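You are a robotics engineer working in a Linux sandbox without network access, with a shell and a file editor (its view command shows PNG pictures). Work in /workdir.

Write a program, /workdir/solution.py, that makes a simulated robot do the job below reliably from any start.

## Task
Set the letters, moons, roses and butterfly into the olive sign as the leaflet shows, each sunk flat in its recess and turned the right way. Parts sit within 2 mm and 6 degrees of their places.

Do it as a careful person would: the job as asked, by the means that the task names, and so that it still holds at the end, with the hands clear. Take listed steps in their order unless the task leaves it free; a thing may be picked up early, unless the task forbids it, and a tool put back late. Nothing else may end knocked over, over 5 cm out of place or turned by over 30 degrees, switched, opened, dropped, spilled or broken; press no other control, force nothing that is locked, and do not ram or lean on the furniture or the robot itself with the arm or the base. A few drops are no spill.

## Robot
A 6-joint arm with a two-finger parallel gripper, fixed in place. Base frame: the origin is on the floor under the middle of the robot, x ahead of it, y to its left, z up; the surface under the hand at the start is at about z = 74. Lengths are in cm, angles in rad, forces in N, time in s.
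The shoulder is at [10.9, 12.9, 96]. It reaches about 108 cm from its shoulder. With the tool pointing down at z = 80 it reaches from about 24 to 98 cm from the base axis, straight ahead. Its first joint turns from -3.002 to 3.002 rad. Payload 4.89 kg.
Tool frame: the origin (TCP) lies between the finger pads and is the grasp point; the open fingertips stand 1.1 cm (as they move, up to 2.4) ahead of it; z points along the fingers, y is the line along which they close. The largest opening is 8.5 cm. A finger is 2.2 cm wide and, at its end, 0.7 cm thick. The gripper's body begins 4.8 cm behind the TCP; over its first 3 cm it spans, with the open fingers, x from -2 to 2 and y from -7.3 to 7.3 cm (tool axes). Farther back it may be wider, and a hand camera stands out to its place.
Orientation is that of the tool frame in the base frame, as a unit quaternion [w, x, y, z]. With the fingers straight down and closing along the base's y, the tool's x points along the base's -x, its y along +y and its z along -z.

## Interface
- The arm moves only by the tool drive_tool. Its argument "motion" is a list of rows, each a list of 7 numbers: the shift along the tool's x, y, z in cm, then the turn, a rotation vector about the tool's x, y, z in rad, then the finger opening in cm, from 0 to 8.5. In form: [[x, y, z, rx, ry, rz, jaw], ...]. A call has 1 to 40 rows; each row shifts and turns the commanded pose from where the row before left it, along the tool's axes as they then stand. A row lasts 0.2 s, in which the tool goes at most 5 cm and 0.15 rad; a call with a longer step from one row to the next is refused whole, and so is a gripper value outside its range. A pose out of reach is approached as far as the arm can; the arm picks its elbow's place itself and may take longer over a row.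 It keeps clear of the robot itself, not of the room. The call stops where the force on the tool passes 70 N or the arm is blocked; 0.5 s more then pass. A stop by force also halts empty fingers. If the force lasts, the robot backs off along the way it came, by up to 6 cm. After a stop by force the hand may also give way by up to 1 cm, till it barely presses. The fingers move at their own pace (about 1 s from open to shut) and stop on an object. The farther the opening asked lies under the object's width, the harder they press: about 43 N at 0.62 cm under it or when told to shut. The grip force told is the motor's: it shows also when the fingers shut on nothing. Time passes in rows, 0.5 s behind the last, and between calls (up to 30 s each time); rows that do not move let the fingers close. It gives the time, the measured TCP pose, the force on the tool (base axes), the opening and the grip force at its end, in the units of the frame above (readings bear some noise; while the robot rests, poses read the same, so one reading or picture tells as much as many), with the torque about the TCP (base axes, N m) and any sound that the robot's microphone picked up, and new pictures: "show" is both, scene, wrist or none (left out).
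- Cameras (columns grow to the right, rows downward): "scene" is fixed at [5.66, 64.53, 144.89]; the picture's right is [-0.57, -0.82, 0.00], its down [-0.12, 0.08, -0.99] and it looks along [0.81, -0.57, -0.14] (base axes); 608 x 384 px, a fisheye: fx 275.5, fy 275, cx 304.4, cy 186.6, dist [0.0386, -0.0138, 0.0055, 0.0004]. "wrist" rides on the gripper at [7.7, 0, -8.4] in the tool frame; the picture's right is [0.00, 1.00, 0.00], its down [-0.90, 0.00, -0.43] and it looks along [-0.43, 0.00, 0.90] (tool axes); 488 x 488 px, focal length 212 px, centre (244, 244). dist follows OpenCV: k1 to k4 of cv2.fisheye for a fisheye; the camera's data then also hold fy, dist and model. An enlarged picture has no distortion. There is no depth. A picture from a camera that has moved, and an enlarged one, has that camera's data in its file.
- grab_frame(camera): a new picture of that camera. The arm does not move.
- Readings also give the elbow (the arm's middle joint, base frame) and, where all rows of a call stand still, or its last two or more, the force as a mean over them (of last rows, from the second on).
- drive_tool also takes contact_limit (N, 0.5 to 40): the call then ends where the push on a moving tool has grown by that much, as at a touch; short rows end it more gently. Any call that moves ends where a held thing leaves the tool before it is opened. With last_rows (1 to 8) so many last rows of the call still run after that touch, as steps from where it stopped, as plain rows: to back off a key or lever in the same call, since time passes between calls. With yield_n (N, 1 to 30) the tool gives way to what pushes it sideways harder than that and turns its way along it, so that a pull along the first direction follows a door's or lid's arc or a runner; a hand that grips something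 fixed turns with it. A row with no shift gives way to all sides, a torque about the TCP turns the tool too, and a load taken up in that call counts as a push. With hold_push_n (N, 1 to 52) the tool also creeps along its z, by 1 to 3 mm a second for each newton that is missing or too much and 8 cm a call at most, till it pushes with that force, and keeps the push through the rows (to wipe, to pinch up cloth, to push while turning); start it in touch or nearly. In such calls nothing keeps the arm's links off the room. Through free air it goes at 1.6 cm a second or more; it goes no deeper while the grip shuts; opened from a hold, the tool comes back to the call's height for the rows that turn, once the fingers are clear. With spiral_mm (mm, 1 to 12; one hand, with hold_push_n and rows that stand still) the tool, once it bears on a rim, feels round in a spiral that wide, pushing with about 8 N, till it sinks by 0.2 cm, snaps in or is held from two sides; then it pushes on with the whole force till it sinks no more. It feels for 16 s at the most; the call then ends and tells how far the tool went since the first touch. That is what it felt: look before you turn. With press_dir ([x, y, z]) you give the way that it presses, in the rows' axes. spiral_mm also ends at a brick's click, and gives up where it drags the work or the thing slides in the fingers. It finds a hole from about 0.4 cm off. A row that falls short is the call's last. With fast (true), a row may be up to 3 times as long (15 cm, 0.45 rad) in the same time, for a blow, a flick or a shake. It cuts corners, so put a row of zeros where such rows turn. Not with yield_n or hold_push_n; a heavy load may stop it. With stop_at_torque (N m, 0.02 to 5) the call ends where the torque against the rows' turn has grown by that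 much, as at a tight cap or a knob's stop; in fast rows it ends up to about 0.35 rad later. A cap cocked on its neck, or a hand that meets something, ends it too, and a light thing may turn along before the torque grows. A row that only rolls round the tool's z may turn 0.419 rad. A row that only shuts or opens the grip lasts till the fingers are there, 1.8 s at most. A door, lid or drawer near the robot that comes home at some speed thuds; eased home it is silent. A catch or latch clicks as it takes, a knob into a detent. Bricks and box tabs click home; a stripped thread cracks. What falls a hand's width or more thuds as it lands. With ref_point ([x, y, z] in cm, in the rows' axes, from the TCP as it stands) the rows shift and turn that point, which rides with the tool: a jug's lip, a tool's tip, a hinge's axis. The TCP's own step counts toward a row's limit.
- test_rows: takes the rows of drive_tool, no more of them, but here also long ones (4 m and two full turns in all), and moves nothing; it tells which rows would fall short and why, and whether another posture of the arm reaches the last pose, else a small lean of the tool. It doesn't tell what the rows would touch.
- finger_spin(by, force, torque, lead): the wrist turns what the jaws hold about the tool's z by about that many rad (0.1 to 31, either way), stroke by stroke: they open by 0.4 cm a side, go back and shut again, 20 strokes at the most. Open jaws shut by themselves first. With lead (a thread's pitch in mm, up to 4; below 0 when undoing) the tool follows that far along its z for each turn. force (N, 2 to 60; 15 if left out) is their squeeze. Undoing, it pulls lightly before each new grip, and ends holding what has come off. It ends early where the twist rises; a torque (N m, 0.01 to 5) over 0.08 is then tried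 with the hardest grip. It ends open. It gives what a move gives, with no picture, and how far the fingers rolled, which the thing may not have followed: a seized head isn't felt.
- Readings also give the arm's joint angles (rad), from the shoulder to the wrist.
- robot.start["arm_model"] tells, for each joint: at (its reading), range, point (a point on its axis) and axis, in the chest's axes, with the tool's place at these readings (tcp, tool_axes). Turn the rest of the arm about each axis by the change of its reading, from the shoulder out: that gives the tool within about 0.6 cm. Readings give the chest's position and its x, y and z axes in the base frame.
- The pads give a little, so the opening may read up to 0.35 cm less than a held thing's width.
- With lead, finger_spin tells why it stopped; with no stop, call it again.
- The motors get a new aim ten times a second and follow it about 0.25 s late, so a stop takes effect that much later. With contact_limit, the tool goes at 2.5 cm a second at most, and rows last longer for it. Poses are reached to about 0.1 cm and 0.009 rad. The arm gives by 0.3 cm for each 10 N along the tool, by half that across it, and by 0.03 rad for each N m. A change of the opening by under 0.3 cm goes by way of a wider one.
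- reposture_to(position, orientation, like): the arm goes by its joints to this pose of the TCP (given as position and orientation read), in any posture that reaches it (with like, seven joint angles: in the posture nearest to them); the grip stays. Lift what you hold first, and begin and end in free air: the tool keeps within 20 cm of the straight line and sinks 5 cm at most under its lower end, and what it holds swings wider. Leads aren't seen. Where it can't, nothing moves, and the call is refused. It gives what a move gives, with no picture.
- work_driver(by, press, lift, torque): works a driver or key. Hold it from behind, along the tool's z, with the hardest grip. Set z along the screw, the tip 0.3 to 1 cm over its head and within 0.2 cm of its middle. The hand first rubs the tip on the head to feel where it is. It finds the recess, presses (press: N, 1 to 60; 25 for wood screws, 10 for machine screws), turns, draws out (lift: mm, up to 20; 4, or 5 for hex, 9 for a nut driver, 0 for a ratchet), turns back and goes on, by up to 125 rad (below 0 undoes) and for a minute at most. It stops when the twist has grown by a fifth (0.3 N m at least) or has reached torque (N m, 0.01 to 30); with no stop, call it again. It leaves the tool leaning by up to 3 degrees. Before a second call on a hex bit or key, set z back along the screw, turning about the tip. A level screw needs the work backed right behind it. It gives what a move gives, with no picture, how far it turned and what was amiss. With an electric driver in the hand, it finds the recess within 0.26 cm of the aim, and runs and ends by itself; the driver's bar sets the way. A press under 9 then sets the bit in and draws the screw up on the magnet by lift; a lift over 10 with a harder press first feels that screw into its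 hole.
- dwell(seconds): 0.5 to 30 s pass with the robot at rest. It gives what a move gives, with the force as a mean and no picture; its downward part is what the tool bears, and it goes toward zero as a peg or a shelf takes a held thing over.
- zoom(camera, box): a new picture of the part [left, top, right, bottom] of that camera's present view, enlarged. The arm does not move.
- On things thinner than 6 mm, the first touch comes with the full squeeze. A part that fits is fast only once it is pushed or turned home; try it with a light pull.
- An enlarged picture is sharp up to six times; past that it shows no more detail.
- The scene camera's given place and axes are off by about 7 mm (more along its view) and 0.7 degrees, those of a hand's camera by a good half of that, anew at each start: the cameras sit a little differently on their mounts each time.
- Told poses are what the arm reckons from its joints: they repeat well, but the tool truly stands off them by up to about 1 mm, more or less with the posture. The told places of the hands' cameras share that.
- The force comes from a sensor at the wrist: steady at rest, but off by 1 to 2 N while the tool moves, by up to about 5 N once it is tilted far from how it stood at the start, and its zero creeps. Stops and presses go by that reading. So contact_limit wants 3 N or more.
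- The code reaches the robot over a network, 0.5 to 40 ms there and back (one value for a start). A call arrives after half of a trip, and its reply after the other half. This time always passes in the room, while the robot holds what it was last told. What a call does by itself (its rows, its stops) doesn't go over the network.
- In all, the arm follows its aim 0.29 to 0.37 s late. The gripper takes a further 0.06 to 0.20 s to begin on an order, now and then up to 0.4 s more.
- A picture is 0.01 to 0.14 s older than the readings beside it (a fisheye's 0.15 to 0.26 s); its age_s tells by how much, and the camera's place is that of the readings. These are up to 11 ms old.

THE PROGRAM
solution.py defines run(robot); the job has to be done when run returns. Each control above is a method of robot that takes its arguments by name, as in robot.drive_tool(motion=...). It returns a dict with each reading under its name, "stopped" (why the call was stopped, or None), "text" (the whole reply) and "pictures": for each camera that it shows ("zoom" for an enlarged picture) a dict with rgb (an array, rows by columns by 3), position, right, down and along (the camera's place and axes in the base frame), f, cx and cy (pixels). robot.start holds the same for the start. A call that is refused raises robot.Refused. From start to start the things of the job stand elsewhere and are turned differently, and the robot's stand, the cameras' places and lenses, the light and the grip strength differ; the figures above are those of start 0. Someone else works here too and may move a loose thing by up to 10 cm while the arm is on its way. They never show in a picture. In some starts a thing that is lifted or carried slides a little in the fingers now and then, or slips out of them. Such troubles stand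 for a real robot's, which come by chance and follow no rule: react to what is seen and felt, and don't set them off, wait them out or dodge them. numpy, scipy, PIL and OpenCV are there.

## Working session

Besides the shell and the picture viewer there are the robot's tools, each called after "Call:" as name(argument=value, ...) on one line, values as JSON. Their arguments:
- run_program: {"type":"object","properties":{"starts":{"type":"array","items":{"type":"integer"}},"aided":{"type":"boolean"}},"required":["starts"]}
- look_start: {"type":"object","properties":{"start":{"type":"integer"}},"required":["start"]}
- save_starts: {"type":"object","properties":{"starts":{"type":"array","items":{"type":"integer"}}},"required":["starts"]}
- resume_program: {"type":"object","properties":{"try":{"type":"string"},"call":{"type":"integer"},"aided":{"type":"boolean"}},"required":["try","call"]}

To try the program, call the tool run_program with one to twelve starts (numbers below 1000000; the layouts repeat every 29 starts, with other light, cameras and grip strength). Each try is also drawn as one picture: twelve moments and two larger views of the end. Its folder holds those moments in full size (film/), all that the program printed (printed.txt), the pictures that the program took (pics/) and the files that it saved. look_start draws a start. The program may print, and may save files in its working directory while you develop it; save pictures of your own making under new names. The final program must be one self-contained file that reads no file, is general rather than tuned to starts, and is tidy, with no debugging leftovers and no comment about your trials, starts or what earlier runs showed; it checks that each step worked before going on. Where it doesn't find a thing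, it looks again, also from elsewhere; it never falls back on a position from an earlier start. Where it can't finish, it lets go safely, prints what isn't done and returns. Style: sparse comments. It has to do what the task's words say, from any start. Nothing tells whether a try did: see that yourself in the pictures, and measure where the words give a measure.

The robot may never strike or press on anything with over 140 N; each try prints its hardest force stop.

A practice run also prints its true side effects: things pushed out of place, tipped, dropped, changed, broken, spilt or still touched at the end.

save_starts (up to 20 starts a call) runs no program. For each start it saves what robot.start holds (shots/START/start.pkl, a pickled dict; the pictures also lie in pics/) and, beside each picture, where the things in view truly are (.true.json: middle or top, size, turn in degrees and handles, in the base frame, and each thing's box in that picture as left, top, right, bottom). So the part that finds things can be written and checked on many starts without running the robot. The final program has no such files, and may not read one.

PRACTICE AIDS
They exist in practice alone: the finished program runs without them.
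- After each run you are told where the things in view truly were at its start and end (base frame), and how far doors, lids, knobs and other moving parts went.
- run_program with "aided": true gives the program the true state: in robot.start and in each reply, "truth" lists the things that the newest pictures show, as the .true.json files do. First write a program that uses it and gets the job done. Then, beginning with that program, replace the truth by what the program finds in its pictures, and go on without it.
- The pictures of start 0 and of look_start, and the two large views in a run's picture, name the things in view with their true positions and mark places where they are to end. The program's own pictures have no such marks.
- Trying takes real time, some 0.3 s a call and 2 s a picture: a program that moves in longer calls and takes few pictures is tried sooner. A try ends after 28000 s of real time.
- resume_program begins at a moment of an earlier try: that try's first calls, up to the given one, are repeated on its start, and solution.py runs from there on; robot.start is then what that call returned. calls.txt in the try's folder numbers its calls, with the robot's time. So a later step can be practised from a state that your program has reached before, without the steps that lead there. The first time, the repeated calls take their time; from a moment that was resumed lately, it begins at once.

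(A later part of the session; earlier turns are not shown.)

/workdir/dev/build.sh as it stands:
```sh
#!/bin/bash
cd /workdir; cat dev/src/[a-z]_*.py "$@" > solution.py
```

Call:
run_program(starts=[136,128,2,7,19,22,23,16,9], aided=true)

```text
start 136: the program ran to its end; ended at 33 s after 16 calls; force stops 0; side effects: none; picture: runs/019_start136/film.png
truly, at the start (base frame, cm): letter f tile middle [51.0, -63.0, 74.6], turned 22.0 degrees; letter a tile middle [59.9, -63.8, 75.7], turned -157.0 degrees; letter e tile middle [61.3, -18.6, 75.7], turned -20.0 degrees; letter r tile middle [71.4, -8.0, 75.7], turned -93.0 degrees; letter i tile middle [62.2, -4.2, 75.7], turned 160.0 degrees; letter e tile middle [61.3, -38.8, 75.7], turned 174.0 degrees; letter t tile middle [76.2, -54.9, 75.7], turned -19.0 degrees; letter o tile middle [84.0, -63.9, 75.7], turned 18.0 degrees; letter n tile middle [94.2, -0.9, 74.6], turned -68.0 degrees; letter c tile middle [43.1, -21.4, 74.6], turned 135.0 degrees; letter s tile middle [80.8, -5.0, 75.7], turned 41.0 degrees; crescent moon middle [81.0, -15.9, 75.7], turned -138.0 degrees; half moon middle [55.0, -28.3, 74.6], turned -18.0 degrees; full moon middle [85.3, -58.9, 75.7], turned 88.0 degrees; half moon middle [71.7, -18.3, 75.7], turned -91.0 degrees; crescent moon middle [66.4, -53.5, 75.7], turned -95.0 degrees
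truly, at the end (base frame, cm): letter f tile middle [51.0, -63.0, 74.6], turned 22.0 degrees; letter a tile middle [59.9, -63.8, 75.7], turned -157.0 degrees; letter e tile middle [61.3, -18.6, 75.7], turned -20.0 degrees; letter r tile middle [71.4, -8.0, 75.7], turned -93.0 degrees; letter i tile middle [62.2, -4.2, 75.7], turned 160.0 degrees; letter e tile middle [61.3, -38.8, 75.7], turned 174.0 degrees; letter t tile middle [76.2, -54.9, 75.7], turned -19.0 degrees; letter o tile middle [84.0, -63.9, 75.7], turned 18.0 degrees; letter c tile middle [43.1, -21.4, 74.6], turned 135.0 degrees; letter s tile middle [80.8, -5.0, 75.7], turned 41.0 degrees; crescent moon middle [81.0, -15.9, 75.7], turned -138.0 degrees; half moon middle [55.0, -28.3, 74.6], turned -18.0 degrees; full moon middle [85.3, -58.9, 75.7], turned 88.0 degrees; half moon middle [71.7, -18.3, 75.7], turned -91.0 degrees; crescent moon middle [66.4, -53.5, 75.7], turned -95.0 degrees; rose boss middle [74.7, -64.0, 75.7], turned -144.0 degrees
True [0s v0] first score 0.13 at [ 89.3 -13.7]|[5s v0] glance [41. 56.  0.] lean 28 yaw 81 score 0.09 at [61.8 33. ] None|[11s v0] glance [ 71. -13.   0.] lean 28 yaw -81 score 0.54 at [ 72.7 -37.6] None|[24s v4] matched 0.97 moved [-1.  -0.1] base [-37. -67.]

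start 128: the program ran to its end; ended at 23 s after 12 calls; force stops 0; side effects: none; picture: runs/019_start128/film.png
truly, at the start (base frame, cm): letter f tile middle [91.0, -2.6, 74.6], turned -142.0 degrees; letter a tile middle [63.6, -6.7, 75.7], turned 16.0 degrees; letter e tile middle [77.4, 52.9, 75.7], turned -155.0 degrees; letter r tile middle [49.6, 55.8, 74.6], turned -124.0 degrees; letter i tile middle [85.2, 34.1, 75.7], turned -81.0 degrees; letter e tile middle [85.4, 10.4, 75.7], turned -92.0 degrees; letter t tile middle [56.0, 3.5, 75.7], turned -102.0 degrees; letter o tile middle [79.2, -4.1, 75.7], turned 143.0 degrees; letter n tile middle [91.0, 53.7, 74.6], turned -94.0 degrees; letter i tile middle [83.3, 48.5, 75.7], turned -72.0 degrees; letter c tile middle [43.6, 44.5, 74.6], turned -96.0 degrees; letter s tile middle [66.3, 53.2, 75.7], turned 30.0 degrees; crescent moon middle [73.7, 47.6, 75.7], turned -94.0 degrees; half moon middle [47.5, 31.4, 74.6], turned -107.0 degrees; full moon middle [73.7, -0.6, 75.7], turned -83.0 degrees; half moon middle [56.7, 42.4, 75.7], turned -103.0 degrees
truly, at the end (base frame, cm): letter a tile middle [63.6, -6.7, 75.7], turned 16.0 degrees; letter e tile middle [77.4, 52.9, 75.7], turned -155.0 degrees; letter r tile middle [49.6, 55.8, 74.6], turned -124.0 degrees; letter i tile middle [85.2, 34.1, 75.7], turned -81.0 degrees; letter t tile middle [56.0, 3.5, 75.7], turned -102.0 degrees; letter n tile middle [91.0, 53.7, 74.6], turned -94.0 degrees; letter i tile middle [83.3, 48.5, 75.7], turned -72.0 degrees; letter c tile middle [43.6, 44.5, 74.6], turned -96.0 degrees; letter s tile middle [66.3, 53.2, 75.7], turned 30.0 degrees; crescent moon middle [73.7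, 47.6, 75.7], turned -94.0 degrees; half moon middle [47.5, 31.4, 74.6], turned -107.0 degrees; full moon middle [73.7, -0.6, 75.7], turned -83.0 degrees; half moon middle [56.7, 42.4, 75.7], turned -103.0 degrees; crescent moon middle [41.8, 13.5, 74.6], turned -65.0 degrees; butterfly tile middle [72.2, 4.4, 75.7], turned 9.0 degrees; olive sign middle [70.9, 23.5, 75.8], turned -90.0 degrees
True [0s v0] first score 0.46 at [66.  24.2]|[13s v4] matched 0.97 moved [0.8 1.7] base [ 23. -62.]

start 2: the program ran to its end; ended at 25 s after 14 calls; force stops 0; side effects: none; picture: runs/019_start2/film.png
truly, at the start (base frame, cm): letter f tile middle [68.9, 35.2, 75.7], turned -5.0 degrees; letter a tile middle [66.5, 29.3, 75.3], turned -148.0 degrees; letter e tile middle [42.2, 40.5, 74.6], turned 116.0 degrees; letter r tile middle [19.5, 60.3, 74.6], turned -103.0 degrees; letter i tile middle [23.9, 74.8, 75.7], turned -1.0 degrees; letter e tile middle [67.0, 51.7, 75.7], turned -35.0 degrees; letter t tile middle [71.6, 63.8, 75.7], turned 140.0 degrees; letter o tile middle [77.9, 43.6, 75.7], turned 21.0 degrees; letter n tile middle [32.8, 59.5, 75.7], turned -165.0 degrees; letter i tile middle [39.4, 75.9, 75.7], turned 84.0 degrees; letter c tile middle [37.8, 54.9, 75.7], turned 37.0 degrees; letter s tile middle [37.0, 86.3, 75.7], turned -24.0 degrees; crescent moon middle [34.9, 80.7, 75.7], turned 134.0 degrees; half moon middle [30.3, 44.1, 74.6], turned -93.0 degrees; full moon middle [70.2, 48.2, 75.7], turned -38.0 degrees; half moon middle [32.2, 70.7, 75.7], turned -176.0 degrees
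truly, at the end (base frame, cm): letter f tile middle [68.9, 35.2, 75.7], turned -5.0 degrees; letter a tile middle [66.5, 29.3, 75.3], turned -148.0 degrees; letter e tile middle [42.2, 40.5, 74.6], turned 116.0 degrees; letter r tile middle [19.5, 60.3, 74.6], turned -103.0 degrees; letter i tile middle [23.9, 74.8, 75.7], turned -1.0 degrees; letter e tile middle [67.0, 51.7, 75.7], turned -35.0 degrees; letter t tile middle [71.6, 63.8, 75.7], turned 140.0 degrees; letter o tile middle [77.9, 43.6, 75.7], turned 21.0 degrees; letter n tile middle [32.8, 59.5, 75.7], turned -165.0 degrees; letter i tile middle [39.4, 75.9, 75.7], turned 84.0 degrees; letter c tile middle [37.8, 54.9, 75.7], turned 37.0 degrees; letter s tile middle [37.0, 86.3, 75.7], turned -24.0 degrees; crescent moon middle [34.9, 80.7, 75.7], turned 134.0 degrees; half moon middle [30.3, 44.1, 74.6], turned -93.0 degrees; full moon middle [70.2, 48.2, 75.7], turned -38.0 degrees; half moon middle [32.2, 70.7, 75.7], turned -176.0 degrees
True [0s v0] first score 0.33 at [44.6 63.9]|[3s v0] glance [45. 64.  0.] lean 33 yaw -73 score 0.60 at [48.8 60.9] None|[15s v4] matched 0.96 moved [0.1 0.1] base [ 13. -73.]

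start 7: the program ran to its end; ended at 24 s after 14 calls; force stops 0; side effects: none; picture: runs/019_start7/film.png
truly, at the start (base frame, cm): letter f tile middle [50.1, 34.4, 75.7], turned 133.0 degrees; letter a tile middle [35.1, 37.0, 74.6], turned -144.0 degrees; letter e tile middle [32.9, 82.7, 75.7], turned -15.0 degrees; letter r tile middle [16.5, 79.5, 75.7], turned 17.0 degrees; letter i tile middle [13.0, 64.2, 75.7], turned 129.0 degrees; letter e tile middle [51.3, 69.7, 75.7], turned -12.0 degrees; letter t tile middle [64.1, 41.2, 75.7], turned 57.0 degrees; letter o tile middle [62.9, 55.4, 75.7], turned 89.0 degrees; letter n tile middle [22.1, 55.2, 75.7], turned 158.0 degrees; letter i tile middle [7.2, 71.5, 75.7], turned 66.0 degrees; letter c tile middle [29.6, 86.5, 75.7], turned -61.0 degrees; letter s tile middle [24.3, 83.8, 75.7], turned -78.0 degrees; crescent moon middle [26.8, 75.0, 75.7], turned 39.0 degrees; half moon middle [19.8, 64.6, 75.7], turned -53.0 degrees; full moon middle [68.7, 43.1, 75.7], turned 137.0 degrees; half moon middle [24.7, 69.6, 75.7], turned -46.0 degrees
truly, at the end (base frame, cm): letter f tile middle [50.1, 34.4, 75.7], turned 133.0 degrees; letter a tile middle [35.1, 37.0, 74.6], turned -144.0 degrees; letter e tile middle [32.9, 82.7, 75.7], turned -15.0 degrees; letter r tile middle [16.5, 79.5, 75.7], turned 17.0 degrees; letter i tile middle [13.0, 64.2, 75.7], turned 129.0 degrees; letter e tile middle [51.3, 69.7, 75.7], turned -12.0 degrees; letter t tile middle [64.1, 41.2, 75.7], turned 57.0 degrees; letter o tile middle [62.9, 55.4, 75.7], turned 89.0 degrees; letter n tile middle [22.1, 55.2, 75.7], turned 158.0 degrees; letter i tile middle [7.2, 71.5, 75.7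], turned 66.0 degrees; letter c tile middle [29.6, 86.5, 75.7], turned -61.0 degrees; letter s tile middle [24.3, 83.8, 75.7], turned -78.0 degrees; crescent moon middle [26.8, 75.0, 75.7], turned 39.0 degrees; half moon middle [19.8, 64.6, 75.7], turned -53.0 degrees; full moon middle [68.7, 43.1, 75.7], turned 137.0 degrees; half moon middle [24.7, 69.6, 75.7], turned -46.0 degrees
True [0s v0] first score 0.30 at [31.4 50.5]|[2s v0] glance [31. 50.  0.] lean 29 yaw -100 score 0.57 at [39.  58.1] None|[15s v4] matched 0.96 moved [ 0.1 -0.9] base [ 17. -64.]

start 19: the program ran to its end; ended at 30 s after 14 calls; force stops 0; side effects: none; picture: runs/019_start19/film.png
truly, at the start (base frame, cm): letter f tile middle [75.8, 45.4, 75.7], turned -44.0 degrees; letter a tile middle [47.5, 35.8, 75.5], turned 166.0 degrees; letter e tile middle [38.9, 89.0, 75.7], turned 47.0 degrees; letter r tile middle [14.7, 66.3, 74.6], turned 36.0 degrees; letter i tile middle [28.6, 73.6, 75.7], turned -64.0 degrees; letter e tile middle [61.0, 66.8, 75.7], turned -50.0 degrees; letter t tile middle [47.8, 19.5, 74.6], turned 51.0 degrees; letter o tile middle [26.5, 45.1, 74.6], turned -152.0 degrees; letter n tile middle [24.2, 81.7, 75.7], turned 167.0 degrees; letter i tile middle [27.4, 63.8, 75.7], turned 170.0 degrees; letter c tile middle [41.9, 40.9, 75.4], turned -73.0 degrees; letter s tile middle [41.3, 76.9, 75.7], turned -161.0 degrees; crescent moon middle [30.7, 81.6, 75.7], turned 137.0 degrees; half moon middle [22.6, 59.4, 74.6], turned -127.0 degrees; full moon middle [63.6, 45.6, 75.7], turned 103.0 degrees; half moon middle [31.8, 69.6, 75.7], turned -46.0 degrees
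truly, at the end (base frame, cm): letter a tile middle [47.5, 35.8, 75.5], turned 166.0 degrees; letter e tile middle [38.9, 89.0, 75.7], turned 47.0 degrees; letter r tile middle [14.7, 66.3, 74.6], turned 36.0 degrees; letter i tile middle [28.6, 73.6, 75.7], turned -64.0 degrees; letter e tile middle [61.0, 66.8, 75.7], turned -50.0 degrees; letter o tile middle [26.5, 45.1, 74.6], turned -152.0 degrees; letter n tile middle [24.2, 81.7, 75.7], turned 167.0 degrees; letter i tile middle [27.4, 63.8, 75.7], turned 170.0 degrees; letter c tile middle [41.9, 40.9, 75.4], turned -73.0 degrees; letter s tile middle [41.3, 76.9, 75.7], turned -161.0 degrees; crescent moon middle [30.7, 81.6, 75.7], turned 137.0 degrees; half moon middle [22.6, 59.4, 74.6], turned -127.0 degrees; half moon middle [31.8, 69.6, 75.7], turned -46.0 degrees; butterfly tile middle [79.7, 51.3, 75.4], turned -170.0 degrees; olive sign middle [47.6, 59.6, 75.8], turned -45.0 degrees; sign project board middle [47.4, 59.4, 74.8], turned -45.0 degrees
True [0s v0] first score 0.18 at [55.7 52.7]|[4s v0] glance [56. 53.  0.] lean 28 yaw 65 score 0.55 at [45.1 56.8] None|[16s v4] matched 0.97 moved [-0.2  0.5] base [ 13. -68.]

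start 22: the program ran to its end; ended at 24 s after 14 calls; force stops 0; side effects: none; picture: runs/019_start22/film.png
truly, at the start (base frame, cm): letter f tile middle [64.6, 49.8, 75.7], turned 11.0 degrees; letter a tile middle [61.4, 32.9, 74.6], turned 81.0 degrees; letter e tile middle [13.7, 43.3, 75.3], turned 169.0 degrees; letter r tile middle [20.6, 43.5, 75.3], turned -6.0 degrees; letter i tile middle [14.3, 88.0, 74.6], turned 33.0 degrees; letter e tile middle [73.1, 42.7, 74.6], turned 94.0 degrees; letter t tile middle [55.7, 76.0, 75.7], turned -116.0 degrees; letter o tile middle [55.0, 45.8, 75.7], turned 100.0 degrees; letter n tile middle [17.1, 68.3, 75.7], turned -4.0 degrees; letter i tile middle [4.4, 83.2, 74.6], turned 109.0 degrees; letter c tile middle [23.3, 71.0, 75.7], turned 73.0 degrees; letter s tile middle [21.0, 48.9, 75.7], turned -91.0 degrees; crescent moon middle [12.4, 62.0, 75.7], turned -56.0 degrees; half moon middle [38.7, 31.7, 74.6], turned -53.0 degrees; full moon middle [65.6, 63.7, 75.7], turned 7.0 degrees; half moon middle [23.3, 56.7, 75.7], turned -1.0 degrees
truly, at the end (base frame, cm): letter f tile middle [64.6, 49.8, 75.7], turned 11.0 degrees; letter e tile middle [13.7, 43.3, 75.3], turned 169.0 degrees; letter r tile middle [20.6, 43.5, 75.3], turned -6.0 degrees; letter i tile middle [14.3, 88.0, 74.6], turned 33.0 degrees; letter e tile middle [73.1, 42.7, 74.6], turned 94.0 degrees; letter t tile middle [55.7, 76.0, 75.7], turned -116.0 degrees; letter o tile middle [55.0, 45.8, 75.7], turned 100.0 degrees; letter n tile middle [17.1, 68.3, 75.7], turned -4.0 degrees; letter i tile middle [4.4, 83.2, 74.6], turned 109.0 degrees; letter c tile middle [23.3, 71.0, 75.7], turned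 73.0 degrees; letter s tile middle [21.0, 48.9, 75.7], turned -91.0 degrees; crescent moon middle [12.4, 62.0, 75.7], turned -56.0 degrees; half moon middle [38.7, 31.7, 74.6], turned -53.0 degrees; half moon middle [23.3, 56.7, 75.7], turned -1.0 degrees; crescent moon middle [48.6, 43.3, 75.2], turned 102.0 degrees; rose boss middle [43.0, 43.7, 75.3], turned 45.0 degrees
True [0s v0] first score 0.24 at [36.8 53. ]|[2s v0] glance [37. 53.  0.] lean 32 yaw -96 score 0.62 at [41.9 57.8] None|[14s v4] matched 0.97 moved [-0.3 -0.2] base [-35. -58.]

start 23: the program ran to its end; ended at 29 s after 14 calls; force stops 0; side effects: none; picture: runs/019_start23/film.png
truly, at the start (base frame, cm): letter f tile middle [94.9, -36.4, 74.6], turned -177.0 degrees; letter a tile middle [60.4, -19.5, 75.7], turned 134.0 degrees; letter e tile middle [84.3, 17.0, 75.7], turned -148.0 degrees; letter r tile middle [65.9, 18.5, 75.7], turned -29.0 degrees; letter i tile middle [101.5, 21.8, 74.6], turned 122.0 degrees; letter e tile middle [90.0, -14.4, 75.7], turned 93.0 degrees; letter t tile middle [84.2, -34.0, 75.7], turned -23.0 degrees; letter o tile middle [55.3, -8.8, 74.6], turned -62.0 degrees; letter n tile middle [66.1, 13.7, 75.7], turned -82.0 degrees; letter i tile middle [90.1, 36.2, 74.6], turned -98.0 degrees; letter c tile middle [90.3, -1.9, 75.7], turned -163.0 degrees; letter s tile middle [77.4, 23.4, 75.7], turned 117.0 degrees; crescent moon middle [78.7, 17.6, 75.7], turned -94.0 degrees; half moon middle [60.6, 6.0, 75.7], turned -121.0 degrees; full moon middle [79.1, -27.4, 75.7], turned 55.0 degrees; half moon middle [76.3, 10.7, 75.7], turned 0.0 degrees
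truly, at the end (base frame, cm): letter f tile middle [94.9, -36.4, 74.6], turned -177.0 degrees; letter a tile middle [60.4, -19.5, 75.7], turned 134.0 degrees; letter e tile middle [84.3, 17.0, 75.7], turned -148.0 degrees; letter r tile middle [65.9, 18.5, 75.7], turned -29.0 degrees; letter i tile middle [101.5, 21.8, 74.6], turned 122.0 degrees; letter e tile middle [90.0, -14.4, 75.7], turned 93.0 degrees; letter o tile middle [55.3, -8.8, 74.6], turned -62.0 degrees; letter n tile middle [66.1, 13.7, 75.7], turned -82.0 degrees; letter i tile middle [90.1, 36.2, 74.6], turned -98.0 degrees; letter c tile middle [90.3, -1.9, 75.7], turned -163.0 degrees; letter s tile middle [77.4, 23.4, 75.7], turned 117.0 degrees; crescent moon middle [78.7, 17.6, 75.7], turned -94.0 degrees; half moon middle [60.6, 6.0, 75.7], turned -121.0 degrees; half moon middle [76.3, 10.7, 75.7], turned 0.0 degrees; crescent moon middle [44.2, -12.0, 74.6], turned 96.0 degrees; rose boss middle [70.3, -37.7, 75.7], turned -60.0 degrees
True [0s v0] first score 0.22 at [71.6 -6.8]|[3s v0] glance [72. -7.  0.] lean 34 yaw 92 score 0.59 at [72.5 -6.6] None|[16s v4] matched 0.98 moved [-0.   0.1] base [ -7. -67.]

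start 16: the program ran to its end; ended at 30 s after 14 calls; force stops 0; side effects: none; picture: runs/019_start16/film.png
truly, at the start (base frame, cm): letter f tile middle [58.8, 44.1, 75.7], turned 46.0 degrees; letter a tile middle [64.2, 50.1, 75.7], turned 57.0 degrees; letter e tile middle [16.1, 68.6, 75.7], turned -90.0 degrees; letter r tile middle [29.0, 46.5, 75.3], turned 27.0 degrees; letter i tile middle [12.2, 60.3, 74.6], turned -10.0 degrees; letter e tile middle [59.8, 60.4, 75.7], turned 136.0 degrees; letter t tile middle [78.4, 45.6, 75.2], turned 40.0 degrees; letter o tile middle [58.3, 34.1, 75.7], turned 30.0 degrees; letter n tile middle [11.2, 53.3, 74.6], turned -13.0 degrees; letter i tile middle [40.0, 92.3, 74.6], turned 150.0 degrees; letter c tile middle [20.2, 64.8, 75.7], turned -138.0 degrees; letter s tile middle [32.5, 83.7, 75.7], turned 89.0 degrees; crescent moon middle [39.7, 80.6, 75.7], turned -138.0 degrees; half moon middle [23.3, 61.1, 75.7], turned -53.0 degrees; full moon middle [63.8, 39.6, 75.7], turned 50.0 degrees; half moon middle [28.3, 66.0, 75.7], turned -46.0 degrees
truly, at the end (base frame, cm): letter f tile middle [58.8, 44.1, 75.7], turned 46.0 degrees; letter a tile middle [64.2, 50.1, 75.7], turned 57.0 degrees; letter e tile middle [16.1, 68.6, 75.7], turned -90.0 degrees; letter r tile middle [29.0, 46.5, 75.3], turned 27.0 degrees; letter i tile middle [12.2, 60.3, 74.6], turned -10.0 degrees; letter e tile middle [59.8, 60.4, 75.7], turned 136.0 degrees; letter t tile middle [78.4, 45.6, 75.2], turned 40.0 degrees; letter o tile middle [58.3, 34.1, 75.7], turned 30.0 degrees; letter n tile middle [11.2, 53.3, 74.6], turned -13.0 degrees; letter i tile middle [40.0, 92.3, 74.6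], turned 150.0 degrees; letter c tile middle [20.2, 64.8, 75.7], turned -138.0 degrees; letter s tile middle [32.5, 83.7, 75.7], turned 89.0 degrees; crescent moon middle [39.7, 80.6, 75.7], turned -138.0 degrees; half moon middle [23.3, 61.1, 75.7], turned -53.0 degrees; full moon middle [63.8, 39.6, 75.7], turned 50.0 degrees; half moon middle [28.3, 66.0, 75.7], turned -46.0 degrees
True [0s v0] first score 0.26 at [41.8 53.5]|[5s v0] glance [42. 53.  0.] lean 29 yaw 85 score 0.56 at [41.8 54.6] None|[17s v4] matched 0.95 moved [ 0.5 -0.5] base [ 13. -63.]

start 9: the program ran to its end; ended at 29 s after 14 calls; force stops 0; side effects: none; picture: runs/019_start9/film.png
truly, at the start (base frame, cm): letter f tile middle [102.9, -25.9, 74.6], turned -1.0 degrees; letter a tile middle [59.8, -28.8, 75.7], turned -141.0 degrees; letter e tile middle [90.5, 15.3, 75.7], turned 45.0 degrees; letter r tile middle [59.8, 28.9, 75.7], turned 159.0 degrees; letter i tile middle [79.5, 27.2, 75.7], turned -154.0 degrees; letter e tile middle [68.2, -22.2, 75.7], turned -58.0 degrees; letter t tile middle [77.6, -13.2, 75.7], turned -31.0 degrees; letter o tile middle [49.9, -14.1, 74.6], turned -116.0 degrees; letter n tile middle [99.7, 27.8, 74.6], turned -80.0 degrees; letter i tile middle [57.4, 17.6, 74.6], turned 8.0 degrees; letter c tile middle [66.7, 22.8, 75.7], turned -84.0 degrees; letter s tile middle [92.3, 42.3, 74.6], turned -98.0 degrees; crescent moon middle [78.6, 33.5, 75.7], turned 93.0 degrees; half moon middle [51.4, 23.7, 74.6], turned 59.0 degrees; full moon middle [79.9, -18.9, 75.7], turned -126.0 degrees; half moon middle [71.7, 21.7, 75.7], turned -91.0 degrees
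truly, at the end (base frame, cm): letter f tile middle [102.9, -25.9, 74.6], turned -1.0 degrees; letter a tile middle [59.8, -28.8, 75.7], turned -141.0 degrees; letter e tile middle [90.5, 15.3, 75.7], turned 45.0 degrees; letter r tile middle [59.8, 28.9, 75.7], turned 159.0 degrees; letter e tile middle [68.2, -22.2, 75.7], turned -58.0 degrees; letter t tile middle [77.6, -13.2, 75.7], turned -31.0 degrees; letter o tile middle [49.9, -14.1, 74.6], turned -116.0 degrees; letter n tile middle [99.7, 27.8, 74.6], turned -80.0 degrees; letter i tile middle [57.4, 17.6, 74.6], turned 8.0 degrees; letter c tile middle [66.7, 22.8, 75.7], turned -84.0 degrees; half moon middle [51.4, 23.7, 74.6], turned 59.0 degrees; full moon middle [79.9, -18.9, 75.7], turned -126.0 degrees; half moon middle [71.7, 21.7, 75.7], turned -91.0 degrees; crescent moon middle [64.7, -16.7, 75.7], turned -39.0 degrees; rose boss middle [55.3, -5.9, 74.6], turned 174.0 degrees; rose boss middle [89.2, -27.8, 75.7], turned 52.0 degrees
True [0s v0] first score 0.35 at [72.8  3.4]|[3s v0] glance [73.  3.  0.] lean 26 yaw 75 score 0.60 at [72.9  3.7] None|[15s v4] matched 0.98 moved [ 0.2 -0.2] base [  4. -67.]
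```

```bash
cd /workdir; dev/build.sh dev/dbg.py; python -c "import solution"
```

```text
(no output)
```

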